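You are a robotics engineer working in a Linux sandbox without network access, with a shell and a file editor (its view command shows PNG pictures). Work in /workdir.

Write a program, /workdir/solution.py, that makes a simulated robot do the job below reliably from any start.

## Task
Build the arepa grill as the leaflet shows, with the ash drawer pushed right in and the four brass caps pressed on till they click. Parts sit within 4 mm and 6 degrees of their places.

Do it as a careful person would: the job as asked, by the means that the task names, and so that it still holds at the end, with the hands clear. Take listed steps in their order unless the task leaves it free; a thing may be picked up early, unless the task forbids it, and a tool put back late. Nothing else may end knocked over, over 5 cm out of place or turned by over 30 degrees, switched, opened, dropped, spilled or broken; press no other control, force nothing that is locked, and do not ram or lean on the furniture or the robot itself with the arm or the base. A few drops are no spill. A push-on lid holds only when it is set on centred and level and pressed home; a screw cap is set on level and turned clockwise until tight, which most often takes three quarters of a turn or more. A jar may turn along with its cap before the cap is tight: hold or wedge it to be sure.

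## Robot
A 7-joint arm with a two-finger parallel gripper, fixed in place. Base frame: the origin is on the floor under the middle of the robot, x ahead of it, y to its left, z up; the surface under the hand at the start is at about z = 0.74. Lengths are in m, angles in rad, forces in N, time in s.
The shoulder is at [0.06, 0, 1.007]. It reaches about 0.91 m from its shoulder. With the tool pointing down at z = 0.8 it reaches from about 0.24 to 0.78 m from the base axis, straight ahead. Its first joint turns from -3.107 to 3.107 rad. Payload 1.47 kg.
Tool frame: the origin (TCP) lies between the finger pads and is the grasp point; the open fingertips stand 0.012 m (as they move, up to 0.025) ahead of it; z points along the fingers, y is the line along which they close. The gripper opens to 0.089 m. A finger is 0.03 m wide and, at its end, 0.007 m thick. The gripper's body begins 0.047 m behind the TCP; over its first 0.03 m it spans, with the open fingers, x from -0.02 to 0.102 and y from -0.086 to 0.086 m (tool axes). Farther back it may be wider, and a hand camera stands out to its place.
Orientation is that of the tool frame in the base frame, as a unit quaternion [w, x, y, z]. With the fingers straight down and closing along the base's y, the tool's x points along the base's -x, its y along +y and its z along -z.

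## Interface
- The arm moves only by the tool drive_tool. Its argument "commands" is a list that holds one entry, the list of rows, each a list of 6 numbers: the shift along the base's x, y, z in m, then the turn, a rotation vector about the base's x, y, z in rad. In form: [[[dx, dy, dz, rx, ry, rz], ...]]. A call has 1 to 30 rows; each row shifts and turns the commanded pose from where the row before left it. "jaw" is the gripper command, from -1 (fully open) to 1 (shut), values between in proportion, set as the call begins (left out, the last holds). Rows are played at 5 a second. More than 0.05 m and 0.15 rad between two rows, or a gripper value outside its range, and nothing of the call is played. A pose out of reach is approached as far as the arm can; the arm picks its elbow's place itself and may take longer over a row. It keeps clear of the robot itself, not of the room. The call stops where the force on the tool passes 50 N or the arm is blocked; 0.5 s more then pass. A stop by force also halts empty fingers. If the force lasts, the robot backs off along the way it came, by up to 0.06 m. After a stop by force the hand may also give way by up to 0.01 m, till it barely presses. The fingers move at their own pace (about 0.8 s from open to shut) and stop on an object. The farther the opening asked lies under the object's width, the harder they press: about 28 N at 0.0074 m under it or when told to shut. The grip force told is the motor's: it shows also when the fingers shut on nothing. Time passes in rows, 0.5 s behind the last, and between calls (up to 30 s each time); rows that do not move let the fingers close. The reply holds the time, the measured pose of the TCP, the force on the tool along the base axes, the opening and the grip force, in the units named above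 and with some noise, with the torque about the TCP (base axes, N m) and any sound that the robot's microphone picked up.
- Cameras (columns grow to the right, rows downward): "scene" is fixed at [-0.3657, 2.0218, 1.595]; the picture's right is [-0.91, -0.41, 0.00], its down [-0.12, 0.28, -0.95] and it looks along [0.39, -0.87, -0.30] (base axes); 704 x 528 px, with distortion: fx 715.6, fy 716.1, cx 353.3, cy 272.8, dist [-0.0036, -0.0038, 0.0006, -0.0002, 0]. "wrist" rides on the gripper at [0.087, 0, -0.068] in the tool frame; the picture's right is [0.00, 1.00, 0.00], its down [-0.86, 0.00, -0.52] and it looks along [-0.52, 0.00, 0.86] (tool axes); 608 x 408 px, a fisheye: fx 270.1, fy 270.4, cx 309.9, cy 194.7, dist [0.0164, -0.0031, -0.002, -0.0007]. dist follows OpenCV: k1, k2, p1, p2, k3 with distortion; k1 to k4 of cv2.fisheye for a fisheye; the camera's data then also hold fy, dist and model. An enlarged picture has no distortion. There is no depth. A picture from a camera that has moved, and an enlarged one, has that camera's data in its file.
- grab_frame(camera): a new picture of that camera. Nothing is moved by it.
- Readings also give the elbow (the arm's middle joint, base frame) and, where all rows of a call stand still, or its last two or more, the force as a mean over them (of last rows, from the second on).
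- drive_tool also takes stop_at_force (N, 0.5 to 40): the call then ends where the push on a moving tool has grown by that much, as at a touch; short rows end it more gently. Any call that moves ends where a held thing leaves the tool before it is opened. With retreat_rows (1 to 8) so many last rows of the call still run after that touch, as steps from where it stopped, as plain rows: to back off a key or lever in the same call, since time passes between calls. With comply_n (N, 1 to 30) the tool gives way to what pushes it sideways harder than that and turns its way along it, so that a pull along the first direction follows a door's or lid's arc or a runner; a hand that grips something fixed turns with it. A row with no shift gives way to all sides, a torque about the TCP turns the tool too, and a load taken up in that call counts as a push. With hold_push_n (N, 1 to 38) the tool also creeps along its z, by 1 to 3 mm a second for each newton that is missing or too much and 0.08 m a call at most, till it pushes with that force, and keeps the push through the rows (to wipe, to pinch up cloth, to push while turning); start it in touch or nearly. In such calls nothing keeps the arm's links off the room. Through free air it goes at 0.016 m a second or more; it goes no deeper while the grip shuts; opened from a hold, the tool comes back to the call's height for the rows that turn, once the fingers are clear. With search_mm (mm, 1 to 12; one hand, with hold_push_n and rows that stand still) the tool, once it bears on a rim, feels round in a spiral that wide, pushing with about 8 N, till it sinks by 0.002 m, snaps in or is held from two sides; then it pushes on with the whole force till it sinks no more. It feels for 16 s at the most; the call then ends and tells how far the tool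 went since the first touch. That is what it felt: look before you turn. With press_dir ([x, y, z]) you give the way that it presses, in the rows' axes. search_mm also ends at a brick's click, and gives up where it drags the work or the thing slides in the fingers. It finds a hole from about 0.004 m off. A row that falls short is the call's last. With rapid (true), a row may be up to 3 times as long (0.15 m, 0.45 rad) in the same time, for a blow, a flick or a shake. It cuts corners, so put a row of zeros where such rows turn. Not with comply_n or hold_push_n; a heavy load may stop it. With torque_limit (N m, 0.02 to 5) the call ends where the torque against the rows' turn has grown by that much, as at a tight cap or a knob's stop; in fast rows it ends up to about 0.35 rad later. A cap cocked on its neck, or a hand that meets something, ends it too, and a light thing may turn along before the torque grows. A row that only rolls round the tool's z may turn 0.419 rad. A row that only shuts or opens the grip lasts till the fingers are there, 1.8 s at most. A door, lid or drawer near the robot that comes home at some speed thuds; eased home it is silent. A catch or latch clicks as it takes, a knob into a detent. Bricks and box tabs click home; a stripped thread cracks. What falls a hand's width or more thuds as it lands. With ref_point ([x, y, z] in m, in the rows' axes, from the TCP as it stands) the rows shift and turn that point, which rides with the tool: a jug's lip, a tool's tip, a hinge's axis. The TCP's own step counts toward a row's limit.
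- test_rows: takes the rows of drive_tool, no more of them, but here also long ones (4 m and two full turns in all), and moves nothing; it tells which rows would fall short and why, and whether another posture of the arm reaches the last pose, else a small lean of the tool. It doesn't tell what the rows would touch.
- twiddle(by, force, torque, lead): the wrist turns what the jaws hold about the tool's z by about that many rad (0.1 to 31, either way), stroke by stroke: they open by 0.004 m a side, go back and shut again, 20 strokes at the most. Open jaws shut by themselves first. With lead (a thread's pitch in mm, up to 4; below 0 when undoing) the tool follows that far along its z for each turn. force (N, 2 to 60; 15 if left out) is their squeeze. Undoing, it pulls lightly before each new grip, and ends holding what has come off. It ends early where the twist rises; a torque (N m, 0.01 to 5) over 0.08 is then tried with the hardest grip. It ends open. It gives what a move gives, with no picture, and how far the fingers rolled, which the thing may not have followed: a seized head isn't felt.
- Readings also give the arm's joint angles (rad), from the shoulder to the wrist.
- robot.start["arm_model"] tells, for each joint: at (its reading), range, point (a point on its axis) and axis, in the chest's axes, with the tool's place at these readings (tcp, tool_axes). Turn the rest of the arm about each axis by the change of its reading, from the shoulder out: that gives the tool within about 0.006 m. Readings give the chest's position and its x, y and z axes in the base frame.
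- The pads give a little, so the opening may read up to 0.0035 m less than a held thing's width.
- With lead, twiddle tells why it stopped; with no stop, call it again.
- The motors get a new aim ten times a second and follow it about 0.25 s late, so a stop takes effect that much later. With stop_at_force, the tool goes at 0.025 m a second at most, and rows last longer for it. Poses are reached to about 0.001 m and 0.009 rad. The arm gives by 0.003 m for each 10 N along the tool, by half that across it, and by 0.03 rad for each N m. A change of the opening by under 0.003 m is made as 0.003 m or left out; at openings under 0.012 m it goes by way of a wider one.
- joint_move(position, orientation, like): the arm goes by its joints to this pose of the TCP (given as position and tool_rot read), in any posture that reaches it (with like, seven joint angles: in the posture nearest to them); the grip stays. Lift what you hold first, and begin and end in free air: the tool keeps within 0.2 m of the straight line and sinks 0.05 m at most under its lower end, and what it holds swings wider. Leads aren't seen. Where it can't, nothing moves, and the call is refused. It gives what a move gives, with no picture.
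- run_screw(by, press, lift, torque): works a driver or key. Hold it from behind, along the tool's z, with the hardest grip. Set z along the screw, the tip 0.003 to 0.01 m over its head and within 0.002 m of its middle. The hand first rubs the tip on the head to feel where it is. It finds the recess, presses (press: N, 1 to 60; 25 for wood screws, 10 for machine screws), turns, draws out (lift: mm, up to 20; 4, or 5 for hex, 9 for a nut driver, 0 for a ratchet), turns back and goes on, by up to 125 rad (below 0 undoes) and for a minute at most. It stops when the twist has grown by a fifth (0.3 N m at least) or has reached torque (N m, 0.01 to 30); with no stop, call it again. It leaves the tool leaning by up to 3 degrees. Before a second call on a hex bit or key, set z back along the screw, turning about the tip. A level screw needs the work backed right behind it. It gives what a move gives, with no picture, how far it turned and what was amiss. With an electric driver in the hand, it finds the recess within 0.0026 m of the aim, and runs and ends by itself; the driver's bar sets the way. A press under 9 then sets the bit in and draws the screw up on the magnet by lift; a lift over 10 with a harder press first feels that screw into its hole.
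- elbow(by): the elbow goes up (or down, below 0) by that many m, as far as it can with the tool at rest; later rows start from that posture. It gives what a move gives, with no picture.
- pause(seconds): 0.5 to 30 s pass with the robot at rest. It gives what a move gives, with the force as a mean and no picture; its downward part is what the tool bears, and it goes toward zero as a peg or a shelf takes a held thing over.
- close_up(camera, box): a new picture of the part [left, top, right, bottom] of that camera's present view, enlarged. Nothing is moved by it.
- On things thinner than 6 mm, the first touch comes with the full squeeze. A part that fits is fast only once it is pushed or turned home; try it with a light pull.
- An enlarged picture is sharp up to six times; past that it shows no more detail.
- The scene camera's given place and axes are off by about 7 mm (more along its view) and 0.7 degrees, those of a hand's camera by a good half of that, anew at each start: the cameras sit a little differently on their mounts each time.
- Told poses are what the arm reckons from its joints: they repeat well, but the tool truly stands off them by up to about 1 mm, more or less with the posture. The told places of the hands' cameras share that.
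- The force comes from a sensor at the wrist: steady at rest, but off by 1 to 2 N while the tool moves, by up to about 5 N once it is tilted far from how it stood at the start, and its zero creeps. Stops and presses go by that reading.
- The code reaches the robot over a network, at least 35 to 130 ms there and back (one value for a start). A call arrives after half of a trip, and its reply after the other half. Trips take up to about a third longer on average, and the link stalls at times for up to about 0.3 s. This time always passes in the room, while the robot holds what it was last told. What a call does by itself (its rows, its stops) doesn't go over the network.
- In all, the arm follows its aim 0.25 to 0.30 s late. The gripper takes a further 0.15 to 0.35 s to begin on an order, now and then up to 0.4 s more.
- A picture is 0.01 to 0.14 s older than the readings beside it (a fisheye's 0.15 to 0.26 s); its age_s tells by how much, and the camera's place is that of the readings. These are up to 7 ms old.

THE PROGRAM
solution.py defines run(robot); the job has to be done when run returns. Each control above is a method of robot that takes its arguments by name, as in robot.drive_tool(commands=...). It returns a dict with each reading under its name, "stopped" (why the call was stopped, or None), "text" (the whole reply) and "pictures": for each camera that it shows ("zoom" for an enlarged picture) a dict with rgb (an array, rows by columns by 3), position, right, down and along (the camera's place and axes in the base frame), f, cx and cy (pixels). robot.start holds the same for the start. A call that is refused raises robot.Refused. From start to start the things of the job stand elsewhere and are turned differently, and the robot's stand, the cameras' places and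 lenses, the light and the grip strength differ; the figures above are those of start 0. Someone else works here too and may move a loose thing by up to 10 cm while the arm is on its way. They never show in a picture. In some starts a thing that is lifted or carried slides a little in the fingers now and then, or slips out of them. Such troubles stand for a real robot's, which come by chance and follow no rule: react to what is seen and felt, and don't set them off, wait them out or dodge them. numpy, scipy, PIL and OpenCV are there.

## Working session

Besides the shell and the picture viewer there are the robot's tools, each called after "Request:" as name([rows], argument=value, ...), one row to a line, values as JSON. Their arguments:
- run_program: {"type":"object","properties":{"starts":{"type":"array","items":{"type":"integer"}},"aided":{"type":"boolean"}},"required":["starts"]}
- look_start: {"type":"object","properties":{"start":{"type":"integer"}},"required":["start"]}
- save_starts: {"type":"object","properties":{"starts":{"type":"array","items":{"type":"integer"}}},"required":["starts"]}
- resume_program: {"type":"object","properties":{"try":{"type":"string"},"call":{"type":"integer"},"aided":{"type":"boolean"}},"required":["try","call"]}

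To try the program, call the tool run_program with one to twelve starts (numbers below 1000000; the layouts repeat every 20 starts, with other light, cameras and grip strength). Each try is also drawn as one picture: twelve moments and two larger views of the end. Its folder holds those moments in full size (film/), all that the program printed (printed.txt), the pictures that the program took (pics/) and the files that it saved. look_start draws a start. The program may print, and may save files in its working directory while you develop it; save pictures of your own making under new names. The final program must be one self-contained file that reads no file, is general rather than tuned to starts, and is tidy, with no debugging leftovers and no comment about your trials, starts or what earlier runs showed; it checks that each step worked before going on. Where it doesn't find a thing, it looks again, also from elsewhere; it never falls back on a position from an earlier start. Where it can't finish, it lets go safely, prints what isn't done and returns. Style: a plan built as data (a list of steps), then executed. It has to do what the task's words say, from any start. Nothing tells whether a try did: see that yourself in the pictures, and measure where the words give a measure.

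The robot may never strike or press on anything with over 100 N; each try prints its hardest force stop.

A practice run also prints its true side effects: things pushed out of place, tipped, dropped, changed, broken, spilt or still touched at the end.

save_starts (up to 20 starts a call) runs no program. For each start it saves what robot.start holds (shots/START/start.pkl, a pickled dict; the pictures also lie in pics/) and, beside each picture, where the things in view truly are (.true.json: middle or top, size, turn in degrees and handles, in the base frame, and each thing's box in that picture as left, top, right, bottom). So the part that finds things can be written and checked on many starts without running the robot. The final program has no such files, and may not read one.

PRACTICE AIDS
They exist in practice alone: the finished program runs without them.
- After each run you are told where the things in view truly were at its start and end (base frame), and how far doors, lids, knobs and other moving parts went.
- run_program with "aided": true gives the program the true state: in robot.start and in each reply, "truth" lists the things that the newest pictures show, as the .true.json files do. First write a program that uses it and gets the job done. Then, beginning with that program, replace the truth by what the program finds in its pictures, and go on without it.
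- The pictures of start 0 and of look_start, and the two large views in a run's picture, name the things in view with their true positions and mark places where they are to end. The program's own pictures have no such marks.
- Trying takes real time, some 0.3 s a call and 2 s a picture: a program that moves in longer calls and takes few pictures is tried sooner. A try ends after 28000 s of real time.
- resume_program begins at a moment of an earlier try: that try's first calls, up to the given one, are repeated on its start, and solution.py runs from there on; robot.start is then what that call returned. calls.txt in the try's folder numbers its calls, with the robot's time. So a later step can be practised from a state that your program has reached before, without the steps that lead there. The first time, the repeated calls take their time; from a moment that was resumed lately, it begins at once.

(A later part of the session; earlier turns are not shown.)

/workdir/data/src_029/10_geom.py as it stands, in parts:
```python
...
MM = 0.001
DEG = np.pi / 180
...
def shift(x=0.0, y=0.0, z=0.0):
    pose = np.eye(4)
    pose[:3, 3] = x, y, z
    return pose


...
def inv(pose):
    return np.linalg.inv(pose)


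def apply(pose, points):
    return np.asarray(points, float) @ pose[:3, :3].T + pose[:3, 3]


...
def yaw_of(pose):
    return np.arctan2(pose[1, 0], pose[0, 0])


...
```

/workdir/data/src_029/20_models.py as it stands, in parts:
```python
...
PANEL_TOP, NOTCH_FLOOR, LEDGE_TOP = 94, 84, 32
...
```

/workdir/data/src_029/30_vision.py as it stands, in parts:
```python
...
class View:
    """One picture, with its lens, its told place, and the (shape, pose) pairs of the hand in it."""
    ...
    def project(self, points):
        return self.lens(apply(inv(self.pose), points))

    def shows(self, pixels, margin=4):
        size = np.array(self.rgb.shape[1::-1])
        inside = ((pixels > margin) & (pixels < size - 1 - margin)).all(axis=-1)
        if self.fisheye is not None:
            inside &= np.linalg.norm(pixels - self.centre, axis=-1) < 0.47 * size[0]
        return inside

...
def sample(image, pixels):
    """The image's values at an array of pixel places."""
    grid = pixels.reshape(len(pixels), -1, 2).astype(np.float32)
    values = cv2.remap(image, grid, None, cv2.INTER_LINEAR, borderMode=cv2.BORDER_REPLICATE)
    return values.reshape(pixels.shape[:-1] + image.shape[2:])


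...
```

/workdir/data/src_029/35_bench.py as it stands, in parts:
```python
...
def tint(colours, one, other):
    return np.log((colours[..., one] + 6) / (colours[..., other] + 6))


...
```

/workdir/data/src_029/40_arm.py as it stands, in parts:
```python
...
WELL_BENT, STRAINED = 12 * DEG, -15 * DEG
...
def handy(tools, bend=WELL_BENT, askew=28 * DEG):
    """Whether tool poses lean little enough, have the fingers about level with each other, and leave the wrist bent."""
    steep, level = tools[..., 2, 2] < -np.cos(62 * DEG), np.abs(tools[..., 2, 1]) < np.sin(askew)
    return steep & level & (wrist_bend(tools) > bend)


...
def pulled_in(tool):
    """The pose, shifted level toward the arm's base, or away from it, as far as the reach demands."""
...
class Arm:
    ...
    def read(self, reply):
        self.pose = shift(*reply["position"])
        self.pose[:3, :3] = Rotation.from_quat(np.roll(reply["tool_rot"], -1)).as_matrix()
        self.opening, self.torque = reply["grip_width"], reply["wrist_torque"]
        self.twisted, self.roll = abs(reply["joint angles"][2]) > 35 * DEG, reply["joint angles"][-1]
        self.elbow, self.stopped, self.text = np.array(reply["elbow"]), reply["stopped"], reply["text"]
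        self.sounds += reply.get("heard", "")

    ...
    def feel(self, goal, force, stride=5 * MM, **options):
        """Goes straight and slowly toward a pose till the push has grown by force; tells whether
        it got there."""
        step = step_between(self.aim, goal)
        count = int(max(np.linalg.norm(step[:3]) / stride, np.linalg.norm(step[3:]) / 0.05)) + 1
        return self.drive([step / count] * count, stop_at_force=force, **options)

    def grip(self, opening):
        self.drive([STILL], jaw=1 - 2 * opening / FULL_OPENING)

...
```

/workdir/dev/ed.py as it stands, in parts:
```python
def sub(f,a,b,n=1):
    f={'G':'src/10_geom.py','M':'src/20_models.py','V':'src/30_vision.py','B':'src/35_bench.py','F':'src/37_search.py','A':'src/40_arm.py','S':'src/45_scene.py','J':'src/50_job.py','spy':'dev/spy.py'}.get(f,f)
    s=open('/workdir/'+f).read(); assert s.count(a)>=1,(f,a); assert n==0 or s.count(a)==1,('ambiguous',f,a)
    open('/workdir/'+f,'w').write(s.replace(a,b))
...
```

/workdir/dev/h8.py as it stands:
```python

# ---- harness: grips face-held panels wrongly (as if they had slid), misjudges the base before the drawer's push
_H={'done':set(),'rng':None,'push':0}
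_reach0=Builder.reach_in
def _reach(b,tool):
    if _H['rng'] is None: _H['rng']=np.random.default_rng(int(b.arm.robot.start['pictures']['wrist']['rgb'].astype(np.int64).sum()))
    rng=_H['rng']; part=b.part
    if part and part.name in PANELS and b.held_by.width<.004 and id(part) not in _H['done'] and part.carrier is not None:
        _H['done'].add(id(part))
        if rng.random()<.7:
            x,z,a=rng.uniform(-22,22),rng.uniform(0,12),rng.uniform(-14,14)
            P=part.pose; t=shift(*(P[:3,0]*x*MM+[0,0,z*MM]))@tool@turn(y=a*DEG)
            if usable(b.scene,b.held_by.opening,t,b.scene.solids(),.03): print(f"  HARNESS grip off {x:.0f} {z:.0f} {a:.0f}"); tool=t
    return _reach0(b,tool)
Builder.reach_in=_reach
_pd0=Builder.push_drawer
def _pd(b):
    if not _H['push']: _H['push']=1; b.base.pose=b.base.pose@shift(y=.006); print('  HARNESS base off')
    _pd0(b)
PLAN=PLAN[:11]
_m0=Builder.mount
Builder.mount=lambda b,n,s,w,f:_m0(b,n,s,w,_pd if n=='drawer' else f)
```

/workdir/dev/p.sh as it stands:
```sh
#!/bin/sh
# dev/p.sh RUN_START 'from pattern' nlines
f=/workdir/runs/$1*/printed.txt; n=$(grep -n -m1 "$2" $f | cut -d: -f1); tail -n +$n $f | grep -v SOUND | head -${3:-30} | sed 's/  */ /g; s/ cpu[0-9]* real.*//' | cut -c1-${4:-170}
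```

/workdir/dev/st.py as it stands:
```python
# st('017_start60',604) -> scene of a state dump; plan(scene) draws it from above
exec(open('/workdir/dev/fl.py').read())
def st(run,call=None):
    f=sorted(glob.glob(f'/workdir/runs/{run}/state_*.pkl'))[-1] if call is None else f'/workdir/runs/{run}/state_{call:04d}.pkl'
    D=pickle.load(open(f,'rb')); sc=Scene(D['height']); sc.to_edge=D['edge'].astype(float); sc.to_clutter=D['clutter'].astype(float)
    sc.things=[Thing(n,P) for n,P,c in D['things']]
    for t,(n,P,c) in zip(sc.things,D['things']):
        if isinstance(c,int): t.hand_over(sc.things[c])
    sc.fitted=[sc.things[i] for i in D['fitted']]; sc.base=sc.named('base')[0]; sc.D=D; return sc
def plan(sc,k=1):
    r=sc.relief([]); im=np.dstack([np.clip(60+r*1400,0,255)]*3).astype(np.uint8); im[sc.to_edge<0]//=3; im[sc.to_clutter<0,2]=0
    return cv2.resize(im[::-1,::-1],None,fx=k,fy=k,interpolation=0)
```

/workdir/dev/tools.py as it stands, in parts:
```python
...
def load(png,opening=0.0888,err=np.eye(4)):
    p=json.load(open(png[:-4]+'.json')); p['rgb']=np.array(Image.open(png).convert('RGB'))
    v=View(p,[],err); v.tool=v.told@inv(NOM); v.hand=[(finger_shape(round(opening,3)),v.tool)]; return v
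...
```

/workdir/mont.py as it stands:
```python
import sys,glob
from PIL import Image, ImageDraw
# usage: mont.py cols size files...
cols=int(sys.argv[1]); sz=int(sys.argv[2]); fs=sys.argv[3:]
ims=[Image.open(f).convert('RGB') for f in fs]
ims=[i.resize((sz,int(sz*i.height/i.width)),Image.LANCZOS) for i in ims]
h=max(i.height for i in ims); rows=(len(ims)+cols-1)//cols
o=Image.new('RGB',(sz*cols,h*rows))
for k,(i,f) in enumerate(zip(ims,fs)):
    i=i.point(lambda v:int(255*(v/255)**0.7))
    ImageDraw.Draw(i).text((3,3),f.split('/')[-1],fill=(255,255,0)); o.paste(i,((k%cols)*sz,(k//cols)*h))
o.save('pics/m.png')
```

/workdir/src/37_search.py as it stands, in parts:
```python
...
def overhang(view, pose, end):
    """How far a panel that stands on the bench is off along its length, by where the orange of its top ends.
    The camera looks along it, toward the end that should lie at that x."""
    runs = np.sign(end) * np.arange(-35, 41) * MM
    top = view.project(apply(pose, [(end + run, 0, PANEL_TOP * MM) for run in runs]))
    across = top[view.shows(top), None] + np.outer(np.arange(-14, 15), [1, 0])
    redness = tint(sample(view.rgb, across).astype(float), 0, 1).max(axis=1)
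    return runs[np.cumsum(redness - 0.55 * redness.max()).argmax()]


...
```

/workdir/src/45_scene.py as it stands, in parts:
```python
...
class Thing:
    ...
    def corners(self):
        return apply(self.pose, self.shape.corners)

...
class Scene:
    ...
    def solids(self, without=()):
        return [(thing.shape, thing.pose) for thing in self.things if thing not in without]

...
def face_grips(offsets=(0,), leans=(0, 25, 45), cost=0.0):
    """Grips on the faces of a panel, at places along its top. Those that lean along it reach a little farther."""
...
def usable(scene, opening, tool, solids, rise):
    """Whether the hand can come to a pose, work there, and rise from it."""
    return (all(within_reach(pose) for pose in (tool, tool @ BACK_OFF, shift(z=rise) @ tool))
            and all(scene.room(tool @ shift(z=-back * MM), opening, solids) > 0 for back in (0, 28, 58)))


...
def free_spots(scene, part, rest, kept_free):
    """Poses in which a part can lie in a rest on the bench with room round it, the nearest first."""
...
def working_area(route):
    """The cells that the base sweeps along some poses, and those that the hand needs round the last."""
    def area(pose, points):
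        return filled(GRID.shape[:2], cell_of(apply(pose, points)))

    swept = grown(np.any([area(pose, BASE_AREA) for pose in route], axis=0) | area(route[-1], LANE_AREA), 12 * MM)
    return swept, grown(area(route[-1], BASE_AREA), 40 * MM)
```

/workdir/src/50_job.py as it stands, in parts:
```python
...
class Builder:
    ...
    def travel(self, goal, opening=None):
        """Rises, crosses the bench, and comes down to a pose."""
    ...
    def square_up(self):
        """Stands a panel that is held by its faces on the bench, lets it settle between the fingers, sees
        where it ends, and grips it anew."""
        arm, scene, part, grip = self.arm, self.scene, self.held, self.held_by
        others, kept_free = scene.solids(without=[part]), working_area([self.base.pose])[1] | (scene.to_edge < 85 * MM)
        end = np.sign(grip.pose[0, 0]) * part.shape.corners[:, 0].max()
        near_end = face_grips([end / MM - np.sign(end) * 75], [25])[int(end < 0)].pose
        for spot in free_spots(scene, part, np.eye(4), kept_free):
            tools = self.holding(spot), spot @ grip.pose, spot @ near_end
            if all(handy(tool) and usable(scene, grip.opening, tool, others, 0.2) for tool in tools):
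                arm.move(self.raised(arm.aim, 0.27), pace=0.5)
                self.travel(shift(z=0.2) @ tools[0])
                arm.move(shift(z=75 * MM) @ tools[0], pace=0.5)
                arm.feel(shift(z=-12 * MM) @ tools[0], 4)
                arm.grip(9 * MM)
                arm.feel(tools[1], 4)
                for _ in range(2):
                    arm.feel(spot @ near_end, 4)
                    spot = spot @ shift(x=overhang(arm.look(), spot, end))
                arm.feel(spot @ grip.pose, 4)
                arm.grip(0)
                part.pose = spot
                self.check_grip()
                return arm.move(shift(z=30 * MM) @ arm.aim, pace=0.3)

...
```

```bash
cd /workdir && dev/p.sh 031_start208 'HARNESS grip off -11' 22 200; dev/p.sh 031_start209 'HARNESS grip off 14' 24 200
```

```text
 HARNESS grip off -11 3 14
 s95 c370 side panel (held) sup 0.45>0.52>0.50>0.59/101 d[0.9 -0.4 -0.2][-0.9 -0.4 -0.3] vs truth [-0.3 0.6 4.4] yaw 0.8 tilt 14 slid [1.3 -0.1 4.1]
 s96 c370 base sup 0.79/489 d[0.5 0.6 0.0][0.0 0.0 0.1] vs truth [0.2 -0.9 4.0] yaw 0.4 tilt 0
 c374 t735 at [630.8 -117.0 924.1] F[-0.5 -1.0 -1.6] w2.6 touch 
side panel 1 of 2: the side panel did not go down
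 square up c375
 c379 t748 at [409.5 -129.2 866.0] F[0.7 0.2 -3.8] w2.6 touch 
 overhang c383 -14 end 100
 overhang c385 -7 end 100
side panel 1 of 2: the side panel slipped out of the fingers
 HUNT side panel c388 t760 from [407 -109 787]
 views 3: 0.85 [361 -136 2] t90 | 0.65 [361 -136 2] t90 | 0.64 [356 -106 2] t90
 views 6: 0.88 [360 -136 1] t90 | 0.68 [356 -106 1] t90 | 0.66 [365 -166 1] t90
 vs truth [-0.9 0.1 0.5] tilt 90
== side panel 1 of 2 c401 t788
 take side panel [406.6 -128.7 741.5] cost 7.1 lean 0 w 19 stretch 0.210 roll 141
 s97 c405 side panel sup 0.84/255 d[0.3 -0.1 -0.2][-0.0 -0.0 0.0] vs truth [-0.6 -0.0 0.3] yaw -0.1 tilt 90
 s98 c411 side panel (held) sup 0.89/190 d[0.0 0.0 -0.0][0.0 -0.0 0.0] vs truth [-0.3 -0.4 0.4] yaw 0.5 tilt 13 slid [7.2 0.7 3.2]
 swing: tilt 13 tool lean 0 w18.8
 s99 c414 side panel (held) sup 0.78/199 d[-0.9 -0.4 0.1][0.1 0.6 -0.0] vs truth [-0.5 -1.3 -0.1] yaw 0.2 tilt 1 slid [8.0 -1.3 2.9]
 s100 c414 base sup 0.72>0.72/472 d[-0.4 0.0 0.0][0.0 0.0 -0.0] vs truth [0.2 -0.5 4.0] yaw 0.4 tilt 0
 let go at [-0.2 73.0 33.9] F[-0.2 0.9 5.5] w18.8
 HARNESS grip off 14 5 13
 s39 c155 side panel (held) sup 0.59>0.60>0.60>0.61/91 d[-0.6 0.0 2.0][-0.0 -0.2 0.1] vs truth [9.4 21.2 -1.1] yaw 0.2 tilt 13 slid [-22.1 0.3 -9.3]
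 s40 c155 base sup 0.80/474 d[-0.7 -0.2 0.0][0.0 0.0 0.1] vs truth [-0.4 -0.4 4.2] yaw 0.3 tilt 0
 c160 t326 at [644.5 -11.3 918.2] F[0.8 2.1 -1.9] w2.8 touch 
side panel 1 of 2: the side panel did not go down
 square up c161
 c165 t344 at [571.2 -230.5 861.4] F[0.7 -0.3 -3.1] w2.8 touch 
 overhang c169 -34 end 100
 overhang c171 -1 end 100
== side panel 1 of 2 c174 t356
 s41 c177 side panel (held) sup 0.73/92 d[-0.2 0.2 -0.9][0.2 0.2 0.1] vs truth [-0.8 -0.3 1.1] yaw 0.4 tilt 0 slid [1.2 0.3 1.2]
 s42 c177 base sup 0.83/474 d[0.2 -0.1 0.0][0.0 0.0 0.0] vs truth [-0.6 -0.6 4.2] yaw 0.3 tilt 0
 c183 t378 at [644.4 -18.1 866.9] F[0.0 -0.1 -3.2] w2.8 touch 
 let go at [0.1 70.4 34.8] F[0.0 -0.1 -3.2] w2.8
 s43 c187 side panel sup 0.81/145 d[-0.0 -0.9 0.0][0.0 0.1 -0.1] vs truth [-0.2 -1.1 0.2] yaw 0.2 tilt 0
== side panel 2 of 2 c187 t383
 take side panel [738.1 314.6 750.2] cost 2.0 lean 15 w 19 stretch 0.615 roll 27
 s44 c190 side panel sup 0.85/219 d[0.1 -1.2 -0.3][-1.2 -0.1 -0.0] vs truth [-0.6 -0.3 -0.1] yaw -0.0 tilt 1
 s45 c197 side panel (held) sup 0.52>0.63>0.83/233 d[4.1 -0.0 0.3][0.0 -2.4 0.4] vs truth [-0.9 -0.1 -0.2] yaw 0.2 tilt 2 slid [2.1 -0.5 0.8]
 s46 c197 base sup 0.72>0.72/816 d[-0.5 0.1 0.0][0.0 0.0 -0.1] vs truth [-0.4 -0.2 4.2] yaw 0.3 tilt 0
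 c203 t418 at [507.9 46.7 883.7] F[0.9 0.2 -2.5] w18.8 touch 
 let go at [0.1 -69.3 33.9] F[0.9 0.2 -2.5] w18.8
 s47 c207 side panel sup 0.80/210 d[-0.2 0.6 0.2][0.2 -0.2 -0.0] vs truth [-0.4 -0.0 0.4] yaw 0.2 tilt 0
== end panel 1 of 2 c207 t423
```

```bash
cd /workdir && ls runs/031_start212/pics | tr '\n' ' ' | sed 's/\.json//g; s/[0-9]*_[a-z]* //g' | cut -c1-1200; echo;  grep -n "grab_frame" runs/031_start212/calls.txt | head -80 | tail -30; ls runs/031_start208/pics | grep wrist.png | tr '\n' ' '
```

```text
000_scene.png 000_wrist.png 005_wrist.png 008_wrist.png 010_wrist.png 013_wrist.png 018_wrist.png 021_zoom.png 023_zoom.png 026_zoom.png 029_zoom.png 038_zoom.png 041_zoom.png 043_zoom.png 046_zoom.png 048_zoom.png 051_zoom.png 052_zoom.png 053_zoom.png 054_zoom.png 055_zoom.png 056_zoom.png 058_zoom.png 062_zoom.png 079_zoom.png 083_zoom.png 097_zoom.png 098_zoom.png 099_zoom.png 100_zoom.png 101_zoom.png 102_zoom.png 104_zoom.png 108_zoom.png 123_zoom.png 124_zoom.png 125_zoom.png 126_zoom.png 127_zoom.png 128_zoom.png 131_zoom.png 134_zoom.png 149_zoom.png 150_zoom.png 151_zoom.png 152_zoom.png 153_zoom.png 154_zoom.png 157_zoom.png 160_zoom.png 167_zoom.png 173_zoom.png 175_zoom.png 182_zoom.png 189_zoom.png 191_zoom.png 199_zoom.png 204_zoom.png 207_zoom.png 213_zoom.png 220_zoom.png 223_zoom.png 233_zoom.png 245_zoom.png 248_zoom.png 256_zoom.png 265_wrist.png 267_wrist.png 273_zoom.png 283_zoom.png 286_zoom.png 292_zoom.png 301_wrist.png 303_wrist.png 308_zoom.png 318_zoom.png 320_zoom.png 328_zoom.png 342_wrist.png 344_wrist.png 350_zoom.png 363_wrist.png 365_wrist.png 371_zoom.png 384_wrist.png 386_wrist.png 391_zoom.png 398_wrist.png 401_wrist.png 403_wrist.png 405_zoom.p

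4:4 8.8 s grab_frame
6:6 11.7 s grab_frame
8:8 14.5 s grab_frame
10:10 17.5 s grab_frame
14:14 24.2 s grab_frame
226:226 427.1 s grab_frame
228:228 428.6 s grab_frame
259:259 496.6 s grab_frame
261:261 497.4 s grab_frame
298:298 571.0 s grab_frame
300:300 572.3 s grab_frame
318:318 610.1 s grab_frame
320:320 611.0 s grab_frame
337:337 648.5 s grab_frame
339:339 649.4 s grab_frame
351:351 681.7 s grab_frame
353:353 684.4 s grab_frame
355:355 687.0 s grab_frame
380:380 755.6 s grab_frame
382:382 758.2 s grab_frame
384:384 760.7 s grab_frame
407:407 817.9 s grab_frame
409:409 820.4 s grab_frame
411:411 823.0 s grab_frame
455:455 934.9 s grab_frame
457:457 937.4 s grab_frame
459:459 940.0 s grab_frame
481:481 1007.7 s grab_frame
483:483 1010.3 s grab_frame
485:485 1012.8 s grab_frame
000_wrist.png 005_wrist.png 007_wrist.png 010_wrist.png 012_wrist.png 017_wrist.png 046_wrist.png 056_wrist.png 058_wrist.png 061_wrist.png 063_wrist.png 068_wrist.png 079_wrist.png 082_wrist.png 084_wrist.png 086_wrist.png 091_wrist.png 117_wrist.png 119_wrist.png 121_wrist.png 145_wrist.png 154_wrist.png 156_wrist.png 158_wrist.png 160_wrist.png 165_wrist.png 175_wrist.png 177_wrist.png 179_wrist.png 181_wrist.png 186_wrist.png 429_wrist.png 431_wrist.png 437_wrist.png 439_wrist.png 442_wrist.png 492_wrist.png 494_wrist.png 529_wrist.png 531_wrist.png 565_wrist.png 567_wrist.png 
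```

```bash
cd /workdir && python mont.py 3 600 runs/031_start212/pics/{342,344,363,365}_wrist.png runs/031_start208/pics/{429,431}_wrist.png
```

```text
(no output)
```

View /workdir/pics/m.png

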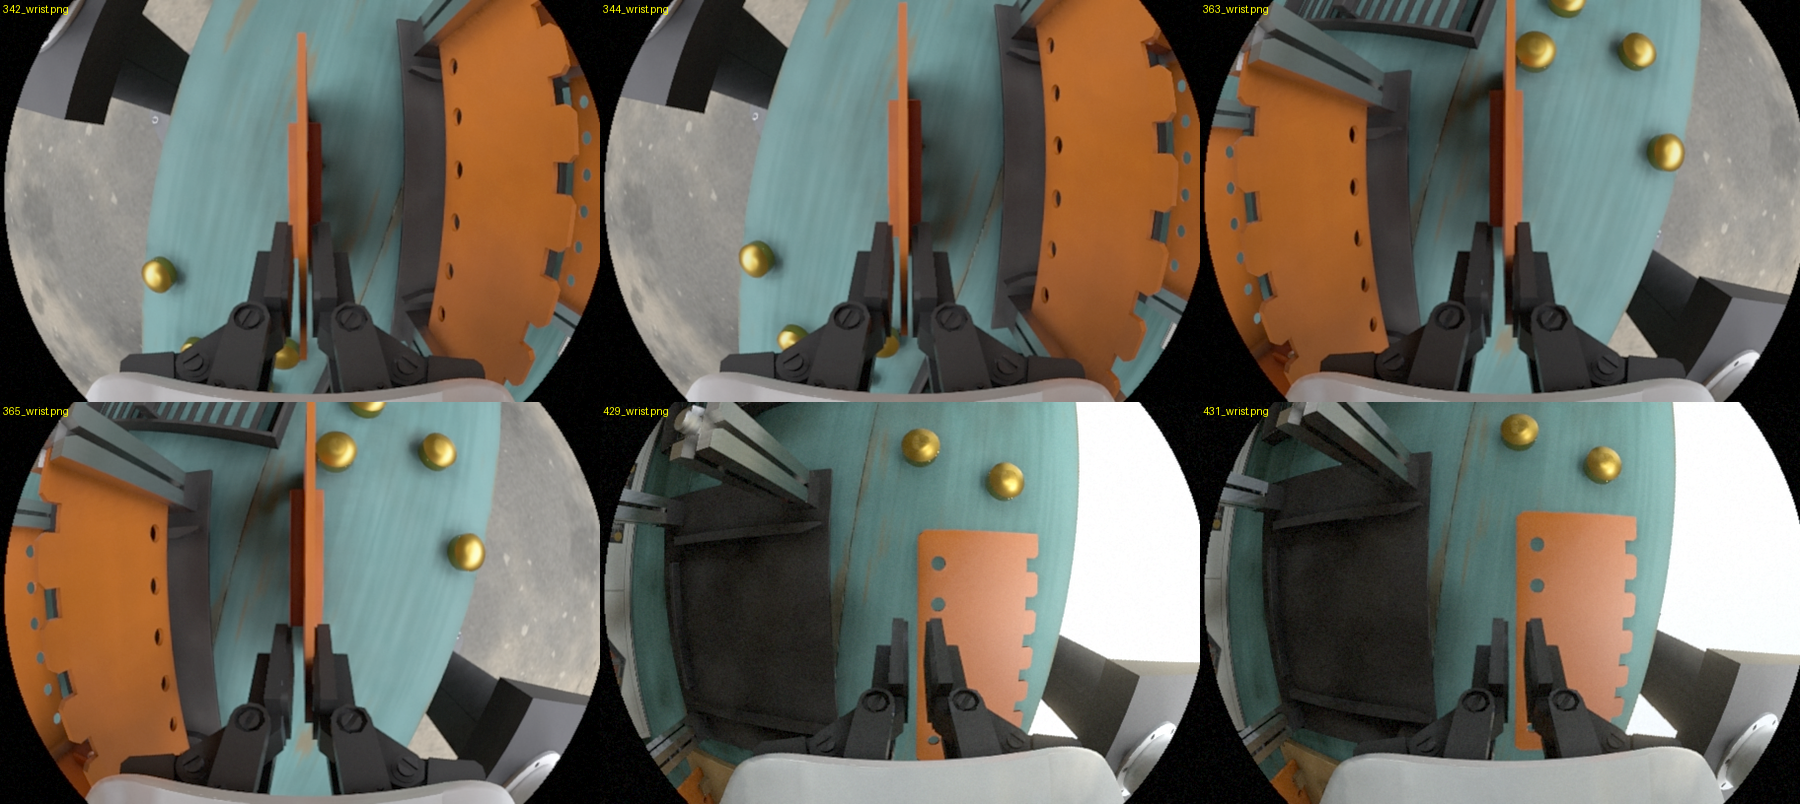

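```bash
cd /workdir && cat dev/fl.py | head -30; grep -n "def tint" -A8 src/*.py; grep -n "class View" -A50 src/30_vision.py | head -80; grep -h "overhang c" runs/031_*/printed.txt | wc -l
```

```text
# falls: python dev/fl.py [name] -> list;  fall(tag) loads one
exec(open('/workdir/dev/tools.py').read())
def dview(d):
    rgb=cv2.imdecode(d['rgb'],1) if d['rgb'].ndim<3 else d['rgb']
    v=View(dict(rgb=rgb,f=d['focal'][0],fy=d['focal'][1],cx=d['centre'][0],cy=d['centre'][1],position=d['told'][:3,3],right=d['told'][:3,0],down=d['told'][:3,1],along=d['told'][:3,2]),[(finger_shape(round(d['opening'],3)),d['tool'])],np.eye(4))
    v.fisheye=d['fisheye']; v.pose=d['pose']; v.tool=d['tool']; return v
FALLS=sorted(glob.glob('/workdir/runs/01[6-9]_*/fall*.pkl')+glob.glob('/workdir/runs/0[2-9]*/fall*.pkl'))
tag=lambda f:f.split('start')[1].replace('/fall','.')[:-4]
def fall(t):
    f=[f for f in FALLS if tag(f)==t][-1]; D=pickle.load(open(f,'rb')); D['V']=[dview(d) for d in D['views']]
    sc=Scene(D['height']); sc.to_edge=D['edge'].astype(float); sc.to_clutter=D['clutter'].astype(float)
    sc.things=[Thing(n,P) for n,P,c in D['things']]
    for t,(n,P,c) in zip(sc.things,D['things']):
        if isinstance(c,int): t.hand_over(sc.things[c if sc.things[c].name in('base','rack','holder') else c-1])
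    D['scene']=sc; return D
src/35_bench.py:59:def tint(colours, one, other):
src/35_bench.py-60-    return np.log((colours[..., one] + 6) / (colours[..., other] + 6))
src/35_bench.py-61-
src/35_bench.py-62-
src/35_bench.py-63-def top_view(view, height, hiders=()):
src/35_bench.py-64-    """A view's colours on a level plane, and how near it was to each cell (zero where it didn't see)."""
src/35_bench.py-65-    points = np.dstack([GRID, np.full(GRID.shape[:2], height)])
src/35_bench.py-66-    pixels = view.project(points)
src/35_bench.py-67-    hidden = ndimage.maximum_filter(hidden_by(view, [*view.hand, *hiders]), 9)
4:class View:
5-    """One picture, with its lens, its told place, and the (shape, pose) pairs of the hand in it."""
6-
7-    def __init__(self, picture, hand_shapes, mount_error):
8-        self.rgb = np.asarray(picture["rgb"])
9-        self.focal = np.array([picture["f"], picture.get("fy", picture["f"])])
10-        self.centre = np.array([picture["cx"], picture["cy"]])
11-        self.fisheye = np.array(picture["dist"]) if picture.get("model") == "fisheye" else None
12-        self.told = shift(*picture["position"])
13-        axes = np.column_stack([picture["right"], picture["down"], picture["along"]])
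14-        self.told[:3, :3] = Rotation.from_matrix(axes).as_matrix()
15-        self.pose = self.told @ mount_error
16-        self.hand = hand_shapes
17-        smooth = cv2.GaussianBlur(self.rgb.astype(np.float32), (0, 0), 0.7)
18-        self.slopes = [cv2.Sobel(smooth, -1, *order, scale=1 / 8) for order in ((1, 0), (0, 1))]
19-
20-    def lens(self, points):
21-        """The pixels of points that are given in the camera's axes."""
22-        if self.fisheye is None:
23-            return points[..., :2] / np.maximum(points[..., 2:], 1e-4) * self.focal + self.centre
24-        across = np.maximum(np.hypot(points[..., 0], points[..., 1]), 1e-12)
25-        angle = np.arctan2(across, points[..., 2])
26-        bent = angle * np.polyval(np.r_[self.fisheye[::-1], 1], np.minimum(angle, 1.4) ** 2)
27-        return points[..., :2] * (bent / across)[..., None] * self.focal + self.centre
28-
29-    def project(self, points):
30-        return self.lens(apply(inv(self.pose), points))
31-
32-    def shows(self, pixels, margin=4):
33-        size = np.array(self.rgb.shape[1::-1])
34-        inside = ((pixels > margin) & (pixels < size - 1 - margin)).all(axis=-1)
35-        if self.fisheye is not None:
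36-            inside &= np.linalg.norm(pixels - self.centre, axis=-1) < 0.47 * size[0]
37-        return inside
38-
39-    def first_hits(self, rays, things):
40-        """Depth and normal where rays from the camera meet the hand or the (shape, pose) things."""
41-        depth, normal = np.full(len(rays), np.inf), np.zeros((len(rays), 3))
42-        for shape, pose in [*things, *self.hand]:
43-            far, facing = shape.cast(apply(inv(pose), self.pose[:3, 3]), rays @ pose[:3, :3])
44-            nearer = far < depth
45-            depth[nearer], normal[nearer] = far[nearer], facing[nearer] @ pose[:3, :3].T
46-        return depth, normal
47-
48-
49-def sample(image, pixels):
50-    """The image's values at an array of pixel places."""
51-    grid = pixels.reshape(len(pixels), -1, 2).astype(np.float32)
52-    values = cv2.remap(image, grid, None, cv2.INTER_LINEAR, borderMode=cv2.BORDER_REPLICATE)
53-    return values.reshape(pixels.shape[:-1] + image.shape[2:])
54-
28
```

```bash
cd /workdir && cat > dev/oh.py <<'E'
exec(open('/workdir/dev/tools.py').read())
import json,re
from PIL import Image
cases=[]
for d in sorted(glob.glob('/workdir/runs/03[1-9]_*')):
    L=re.findall(r'overhang c(\d+) (-?\d+) end (-?\d+)',open(d+'/printed.txt').read())
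    P=[f for f in sorted(glob.glob(d+'/pics/*_wrist.json')) if json.load(open(f))['position'][2]<0.95]
    if len(L)!=len(P): print(d,len(L),len(P)); continue
    for (c,r,e),f in zip(L,P):
        J=json.load(open(f)); J['rgb']=np.array(Image.open(f[:-4]+'png').convert('RGB'))
        v=View(J,[],np.eye(4)); e=np.sign(int(e))*(.0645 if abs(int(e))<80 else .0995)
        R=np.column_stack([[0,1,0],[-.857,0,-.515],[-.515,0,.857]]); M=shift(.087,0,-.068); M[:3,:3]=R
        tool=v.told@inv(M); ne=face_grips([e/MM-np.sign(e)*75],[25])[int(e<0)].pose
        cases.append((d[-12:]+' c'+c,int(r),e,v,tool@inv(ne)))
if __name__=='__main__':
  for n,r,e,v,pose in cases:
    runs=np.sign(e)*np.arange(-35,41)*MM
    top=v.project(apply(pose,[(e+run,0,PANEL_TOP*MM) for run in runs]))
    across=top[v.shows(top),None]+np.outer(np.arange(-14,15),[1,0])
    red=tint(sample(v.rgb,across).astype(float),0,1).max(axis=1)
    print(n,r,int(e*1000),' '.join('%d'%(x*10) for x in red[::2]),'->',round(overhang(v,pose,e)*1000))
E
python dev/oh.py
```

```text
031_start207 c337 -3 64 8 8 8 8 8 8 8 8 8 8 8 8 8 8 8 -2 -2 -1 0 1 1 1 1 1 2 1 1 1 1 1 1 1 1 1 1 1 1 1 -> -7
031_start207 c339 0 64 8 9 8 8 8 8 8 8 8 8 8 8 8 8 8 8 0 -1 0 0 1 1 1 1 1 2 0 1 1 1 1 1 1 1 1 1 1 1 -> -4
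031_start208 c383 -14 99 7 6 6 6 6 6 7 6 6 6 6 3 -3 -3 -3 -3 -3 -4 -4 -4 -3 -3 -3 -3 -3 0 3 3 3 3 3 2 1 -3 -3 -3 -3 -3 -> -14
031_start208 c385 -7 99 7 7 7 7 7 7 6 6 7 6 6 7 7 7 7 -1 -3 -3 -3 -3 -3 -3 -4 -3 -3 -3 -3 -3 -1 2 2 3 3 3 3 2 0 -3 -> -6
031_start208 c443 -3 99 6 6 7 6 7 6 7 6 6 7 7 6 6 6 7 6 6 6 -2 -3 -3 -3 -3 -3 -2 1 2 3 3 3 3 2 1 -3 -3 -3 -3 -3 -> 0
031_start208 c445 1 99 6 6 6 6 7 7 5 5 6 6 6 5 4 4 4 4 4 4 4 1 -3 -3 -3 -3 -3 -2 1 3 3 3 3 3 3 1 -3 -3 -3 -3 -> 1
031_start208 c478 -10 64 8 7 7 6 6 7 6 6 6 6 7 6 6 7 -2 -3 -3 -2 -2 -2 -2 -2 -2 -3 -3 -3 -3 -3 -3 -3 -3 -3 -3 -3 -3 -3 -3 -2 -> -8
031_start208 c480 1 64 7 7 7 7 8 8 8 6 6 6 6 6 6 6 6 6 6 7 7 1 -3 -2 -2 -2 -2 -3 -3 -3 -3 -3 -3 -3 -3 -3 -2 -3 -3 -3 -> 2
031_start208 c513 -2 64 9 10 10 9 9 10 8 5 5 5 4 4 4 4 3 3 0 -3 -3 -3 -4 -3 -3 -3 1 4 4 3 3 3 2 1 -3 -3 -3 -3 -3 -3 -> -23
031_start208 c515 0 64 10 9 10 10 11 10 10 6 6 5 5 5 4 4 4 3 3 0 -2 -3 -4 -3 -3 -3 -1 3 4 3 3 2 2 2 -1 -3 -3 -3 -3 -3 -> -22
031_start209 c169 -34 99 5 3 3 -1 -2 -2 -2 -2 -2 -2 -2 -2 -2 -2 -2 -2 -2 -2 -2 -2 -2 -2 -2 -2 -2 -2 -2 -1 0 -1 -2 -2 -2 0 0 0 -1 -1 -> -31
031_start209 c171 -1 99 7 7 8 7 7 7 7 7 8 7 7 7 7 7 7 7 7 7 -2 -2 -2 -2 -2 -2 -2 -3 -3 -2 -3 -2 -2 -2 -2 -2 -2 -2 -1 -1 -> -1
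031_start209 c249 -14 64 10 7 7 7 8 7 7 7 7 8 5 -2 -2 -2 -2 -2 -2 -2 -2 -2 -2 0 3 3 1 -2 -2 -2 -2 -2 -2 -3 -2 -2 -2 -2 -2 -2 -> -16
031_start209 c251 0 64 10 10 9 11 10 7 7 7 7 7 7 7 7 7 7 7 7 6 -2 -2 -2 -2 -2 -2 -2 0 2 2 -1 -2 -2 -2 -2 -3 -2 -3 -2 -2 -> -2
031_start212 c226 20 99 7 7 6 6 7 8 7 7 7 7 7 7 7 7 7 7 7 6 7 7 8 7 7 7 7 7 7 7 7 7 7 4 0 0 0 1 1 1 -> 27
031_start212 c228 -1 99 6 6 6 7 7 7 6 6 6 6 7 8 7 7 7 7 7 7 7 7 3 -2 -2 -1 0 0 0 0 0 0 1 1 1 1 1 1 2 1 -> 4
031_start212 c259 -3 64 8 8 8 8 8 8 8 7 7 8 7 7 7 7 7 7 7 7 7 7 -1 -3 -3 -3 -3 -3 -3 -3 -3 -3 -3 -3 -3 -3 -3 -2 -1 -2 -> 4
031_start212 c261 0 64 8 8 8 8 8 9 9 8 8 7 7 7 7 7 7 7 7 7 7 7 7 7 -2 -3 -3 -3 -3 -3 -3 -3 -3 -3 -3 -3 -3 -3 -3 -1 -> 7
031_start212 c298 -13 64 14 13 13 13 13 15 14 15 13 13 13 13 13 10 6 6 6 6 6 6 6 6 6 6 6 6 6 6 6 6 6 2 -3 -3 -3 -3 -3 -3 -> -9
031_start212 c300 -7 64 14 15 15 14 15 15 15 15 14 15 14 15 14 15 15 14 14 8 6 6 6 6 6 6 6 6 6 6 6 6 6 6 6 6 6 6 6 6 -> -2
031_start212 c318 -2 64 15 14 15 15 13 14 15 14 14 13 14 13 13 14 13 14 14 12 12 10 7 7 7 7 7 7 7 7 7 7 7 7 7 7 7 7 7 7 -> 3
031_start212 c320 -1 64 12 12 12 14 14 14 13 14 13 14 13 14 15 14 15 14 15 16 15 14 7 7 7 7 7 7 7 7 7 7 7 7 7 7 7 7 7 7 -> 4
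031_start212 c337 -2 64 14 14 13 13 13 13 13 14 14 14 14 13 14 14 14 14 13 14 14 14 6 6 6 6 6 6 6 6 6 6 6 6 6 6 6 6 6 6 -> 3
031_start212 c339 -2 64 13 14 13 14 13 13 13 13 13 14 14 14 14 13 13 13 14 14 14 13 6 6 6 6 6 6 6 6 6 6 6 6 6 6 6 6 6 6 -> 4
031_start215 c313 -4 64 8 8 8 8 7 8 7 7 7 7 7 8 7 8 7 -2 -2 -2 -2 -2 -2 -2 -3 -3 -3 -3 -3 -2 -3 -2 -3 -2 -2 -2 -2 -2 -2 -2 -> -7
031_start215 c315 0 64 8 8 9 8 9 7 8 8 7 8 8 7 7 7 7 7 7 -1 -2 -2 -2 -2 -2 -2 -3 -3 -3 -3 -3 -3 -2 -3 -2 -2 -2 -2 -2 -2 -> -2
031_start218 c227 14 99 9 7 9 7 7 8 8 8 8 8 6 8 9 8 8 7 8 8 7 8 7 7 8 7 4 -3 -3 -2 -2 -2 -2 -2 -2 -2 -2 -2 -1 -1 -> 12
031_start218 c229 0 99 8 8 7 8 7 9 8 9 9 8 9 8 7 8 8 8 7 8 -1 -2 -3 -2 -2 -2 -2 -2 -3 -2 -2 -2 -2 -2 -1 -1 -2 -2 -2 -2 -> 0
```

```bash
cd /workdir && cat > /tmp/t.py <<'E'
exec(open('/workdir/dev/st.py').read())
sc=st('031_start218',277); D=sc.D; print(D.keys()); part=sc.things[D['part']]; print(part.name,part.pose.round(3))
others=sc.solids(without=[part]); kept=working_area([sc.base.pose])[1]|(sc.to_edge<85*MM)
spots=free_spots(sc,part,np.eye(4),kept); print(len(spots))
for g in face_grips()[:6]:
  end=np.sign(g.pose[0,0])*part.shape.corners[:,0].max(); ne=face_grips([end/MM-np.sign(end)*75],[25])[int(end<0)].pose
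  c=Counter()
  for s in spots[:400:4]:
    for k,t in enumerate((s@g.pose,s@ne)):
        c[k,'handy']+=bool(handy(t)); c[k,'hs']+=bool(handy(t,STRAINED)); c[k,'u0']+=usable(sc,g.opening,t,others,0); c[k,'u2']+=usable(sc,g.opening,t,others,.2)
  print(dict(c))
print([ (s[:2,3].round(2).tolist(),round(yaw_of(s)/DEG)) for s in spots[:400:25]])
cv2.imwrite('/workdir/pics/m.png',plan(sc,1))
E
python /tmp/t.py
```

```text
dict_keys(['height', 'err', 'things', 'fitted', 'step', 'edge', 'clutter', 'held', 'part'])
end panel [[ 0.952 -0.306 -0.006  0.561]
 [ 0.306  0.952  0.003  0.06 ]
 [ 0.005 -0.004  1.     0.896]
 [ 0.     0.     0.     1.   ]]
400
{(0, 'handy'): 100, (0, 'hs'): 100, (0, 'u0'): 15, (0, 'u2'): 0, (1, 'handy'): 100, (1, 'hs'): 100, (1, 'u0'): 46, (1, 'u2'): 28}
{(0, 'handy'): 100, (0, 'hs'): 100, (0, 'u0'): 46, (0, 'u2'): 27, (1, 'handy'): 100, (1, 'hs'): 100, (1, 'u0'): 46, (1, 'u2'): 28}
{(0, 'handy'): 78, (0, 'hs'): 100, (0, 'u0'): 46, (0, 'u2'): 41, (1, 'handy'): 100, (1, 'hs'): 100, (1, 'u0'): 46, (1, 'u2'): 28}
{(0, 'handy'): 100, (0, 'hs'): 100, (0, 'u0'): 15, (0, 'u2'): 0, (1, 'handy'): 100, (1, 'hs'): 100, (1, 'u0'): 34, (1, 'u2'): 23}
{(0, 'handy'): 100, (0, 'hs'): 100, (0, 'u0'): 33, (0, 'u2'): 22, (1, 'handy'): 100, (1, 'hs'): 100, (1, 'u0'): 34, (1, 'u2'): 23}
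{(0, 'handy'): 87, (0, 'hs'): 100, (0, 'u0'): 35, (0, 'u2'): 28, (1, 'handy'): 100, (1, 'hs'): 100, (1, 'u0'): 34, (1, 'u2'): 23}
[([0.75, 0.03], -72), ([0.75, -0.01], -72), ([0.77, 0.03], 78), ([0.75, 0.07], 138), ([0.81, 0.03], -102), ([0.75, 0.05], -102), ([0.63, 0.47], -12), ([0.79, 0.07], -42), ([0.75, 0.03], 138), ([0.79, 0.09], 168), ([0.67, 0.47], 18), ([0.65, 0.43], -12), ([0.61, 0.47], 78), ([0.81, 0.01], 18), ([0.83, -0.07], 78), ([0.61, 0.45], 138)]
```

View /workdir/pics/m.png

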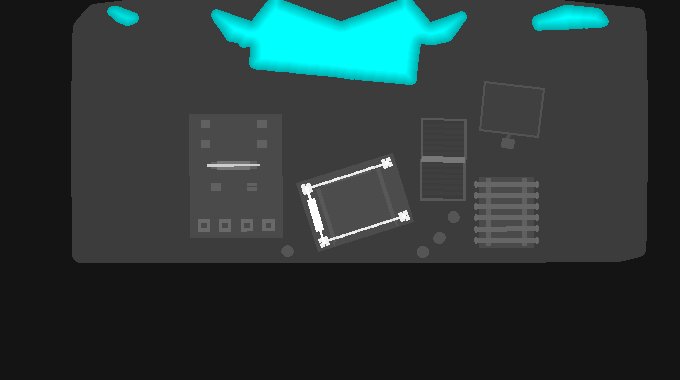

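```bash
cd /workdir && python - <<'E'
exec(open('/workdir/dev/ed.py').read())
sub('F' if False else '/workdir/src/37_search.py',"redness - 0.55 * redness.max()","redness - 0.27")
sub('J',"usable(scene, grip.opening, tool, others, 0.2) for tool in tools","usable(scene, grip.opening, tool, others, 0.1) for tool in tools")
sub('J',"self.travel(shift(z=0.2) @ tools[0])","self.travel(pulled_in(shift(z=0.2) @ tools[0]))")
sub('J',"arm.feel(shift(z=-12 * MM) @ tools[0], 4)\n                arm.grip(9","arm.feel(shift(z=-12 * MM) @ tools[0], 14)\n                arm.grip(9")
sub('J','''"""Stands a panel that is held by its faces on the bench, lets it settle between the fingers, sees
        where it ends, and grips it anew."""''','''"""Presses a panel that is held by its faces level on the bench, lets it stand between the fingers, sees
        where it ends, and grips it anew."""''')
E
python dev/oh.py | sed 's/\(c[0-9]* -\?[0-9]*\) .*->/\1 ->/' | tr '\n' ';'; ./mk.sh dev/h8.py; cat mk.sh
```

```text
031_start207 c337 -3 -> -7;031_start207 c339 0 -> -4;031_start208 c383 -14 -> -14;031_start208 c385 -7 -> -6;031_start208 c443 -3 -> 0;031_start208 c445 1 -> 1;031_start208 c478 -10 -> -8;031_start208 c480 1 -> 2;031_start208 c513 -2 -> -23;031_start208 c515 0 -> -22;031_start209 c169 -34 -> -31;031_start209 c171 -1 -> -1;031_start209 c249 -14 -> -16;031_start209 c251 0 -> -2;031_start212 c226 20 -> 27;031_start212 c228 -1 -> 4;031_start212 c259 -3 -> 4;031_start212 c261 0 -> 7;031_start212 c298 -13 -> -9;031_start212 c300 -7 -> -2;031_start212 c318 -2 -> 3;031_start212 c320 -1 -> 4;031_start212 c337 -2 -> 3;031_start212 c339 -2 -> 4;031_start215 c313 -4 -> -7;031_start215 c315 0 -> -2;031_start218 c227 14 -> 12;031_start218 c229 0 -> 0;#!/bin/sh
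# ./mk.sh -> dev build with logging; ./mk.sh final -> clean build
cd /workdir; if [ "$1" = final ]; then cat src/*.py > solution.py; else cat src/*.py dev/spy.py $1 > solution.py; fi; python -m py_compile solution.pyTraceback (most recent call last):
  File "<stdin>", line 2, in <module>
  File "<string>", line 3, in sub
FileNotFoundError: [Errno 2] No such file or directory: '/workdir//workdir/src/37_search.py'
```

```bash
cd /workdir && cat dev/ed.py; python - <<'E'
exec(open('/workdir/dev/ed.py').read())
sub('src/37_search.py',"redness - 0.55 * redness.max()","redness - 0.27")
sub('J',"usable(scene, grip.opening, tool, others, 0.2) for tool in tools","usable(scene, grip.opening, tool, others, 0.1) for tool in tools")
sub('J',"self.travel(shift(z=0.2) @ tools[0])","self.travel(pulled_in(shift(z=0.2) @ tools[0]))")
sub('J',"arm.feel(shift(z=-12 * MM) @ tools[0], 4)\n                arm.grip(9","arm.feel(shift(z=-12 * MM) @ tools[0], 14)\n                arm.grip(9")
sub('J','''"""Stands a panel that is held by its faces on the bench, lets it settle between the fingers, sees
        where it ends, and grips it anew."""''','''"""Presses a panel that is held by its faces level on the bench, lets it stand between the fingers, sees
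        where it ends, and grips it anew."""''')
E
python dev/oh.py | sed 's/\(c[0-9]* -\?[0-9]*\) .*->/\1 ->/; s/031_start//' | tr '\n' ';'; ./mk.sh dev/h8.py
```

```text
def sub(f,a,b,n=1):
    f={'G':'src/10_geom.py','M':'src/20_models.py','V':'src/30_vision.py','B':'src/35_bench.py','F':'src/37_search.py','A':'src/40_arm.py','S':'src/45_scene.py','J':'src/50_job.py','spy':'dev/spy.py'}.get(f,f)
    s=open('/workdir/'+f).read(); assert s.count(a)>=1,(f,a); assert n==0 or s.count(a)==1,('ambiguous',f,a)
    open('/workdir/'+f,'w').write(s.replace(a,b))
def cut(f,a,b,new):
    p='/workdir/'+{'G':'src/10_geom.py','M':'src/20_models.py','V':'src/30_vision.py','B':'src/35_bench.py','F':'src/37_search.py','F':'src/37_search.py','A':'src/40_arm.py','S':'src/45_scene.py','J':'src/50_job.py','spy':'dev/spy.py'}.get(f,f)
    s=open(p).read(); i=s.index(a); j=s.index(b,i+1) if b else len(s); open(p,'w').write(s[:i]+new+s[j:])
207 c337 -3 -> -6;207 c339 0 -> -4;208 c383 -14 -> -13;208 c385 -7 -> -6;208 c443 -3 -> 0;208 c445 1 -> 2;208 c478 -10 -> -8;208 c480 1 -> 2;208 c513 -2 -> -4;208 c515 0 -> -3;209 c169 -34 -> -31;209 c171 -1 -> 0;209 c249 -14 -> -15;209 c251 0 -> -1;212 c226 20 -> 27;212 c228 -1 -> 5;212 c259 -3 -> 4;212 c261 0 -> 8;212 c298 -13 -> 26;212 c300 -7 -> 40;212 c318 -2 -> 40;212 c320 -1 -> 40;212 c337 -2 -> 40;212 c339 -2 -> 40;215 c313 -4 -> -6;215 c315 0 -> -2;218 c227 14 -> 13;218 c229 0 -> 0;
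```

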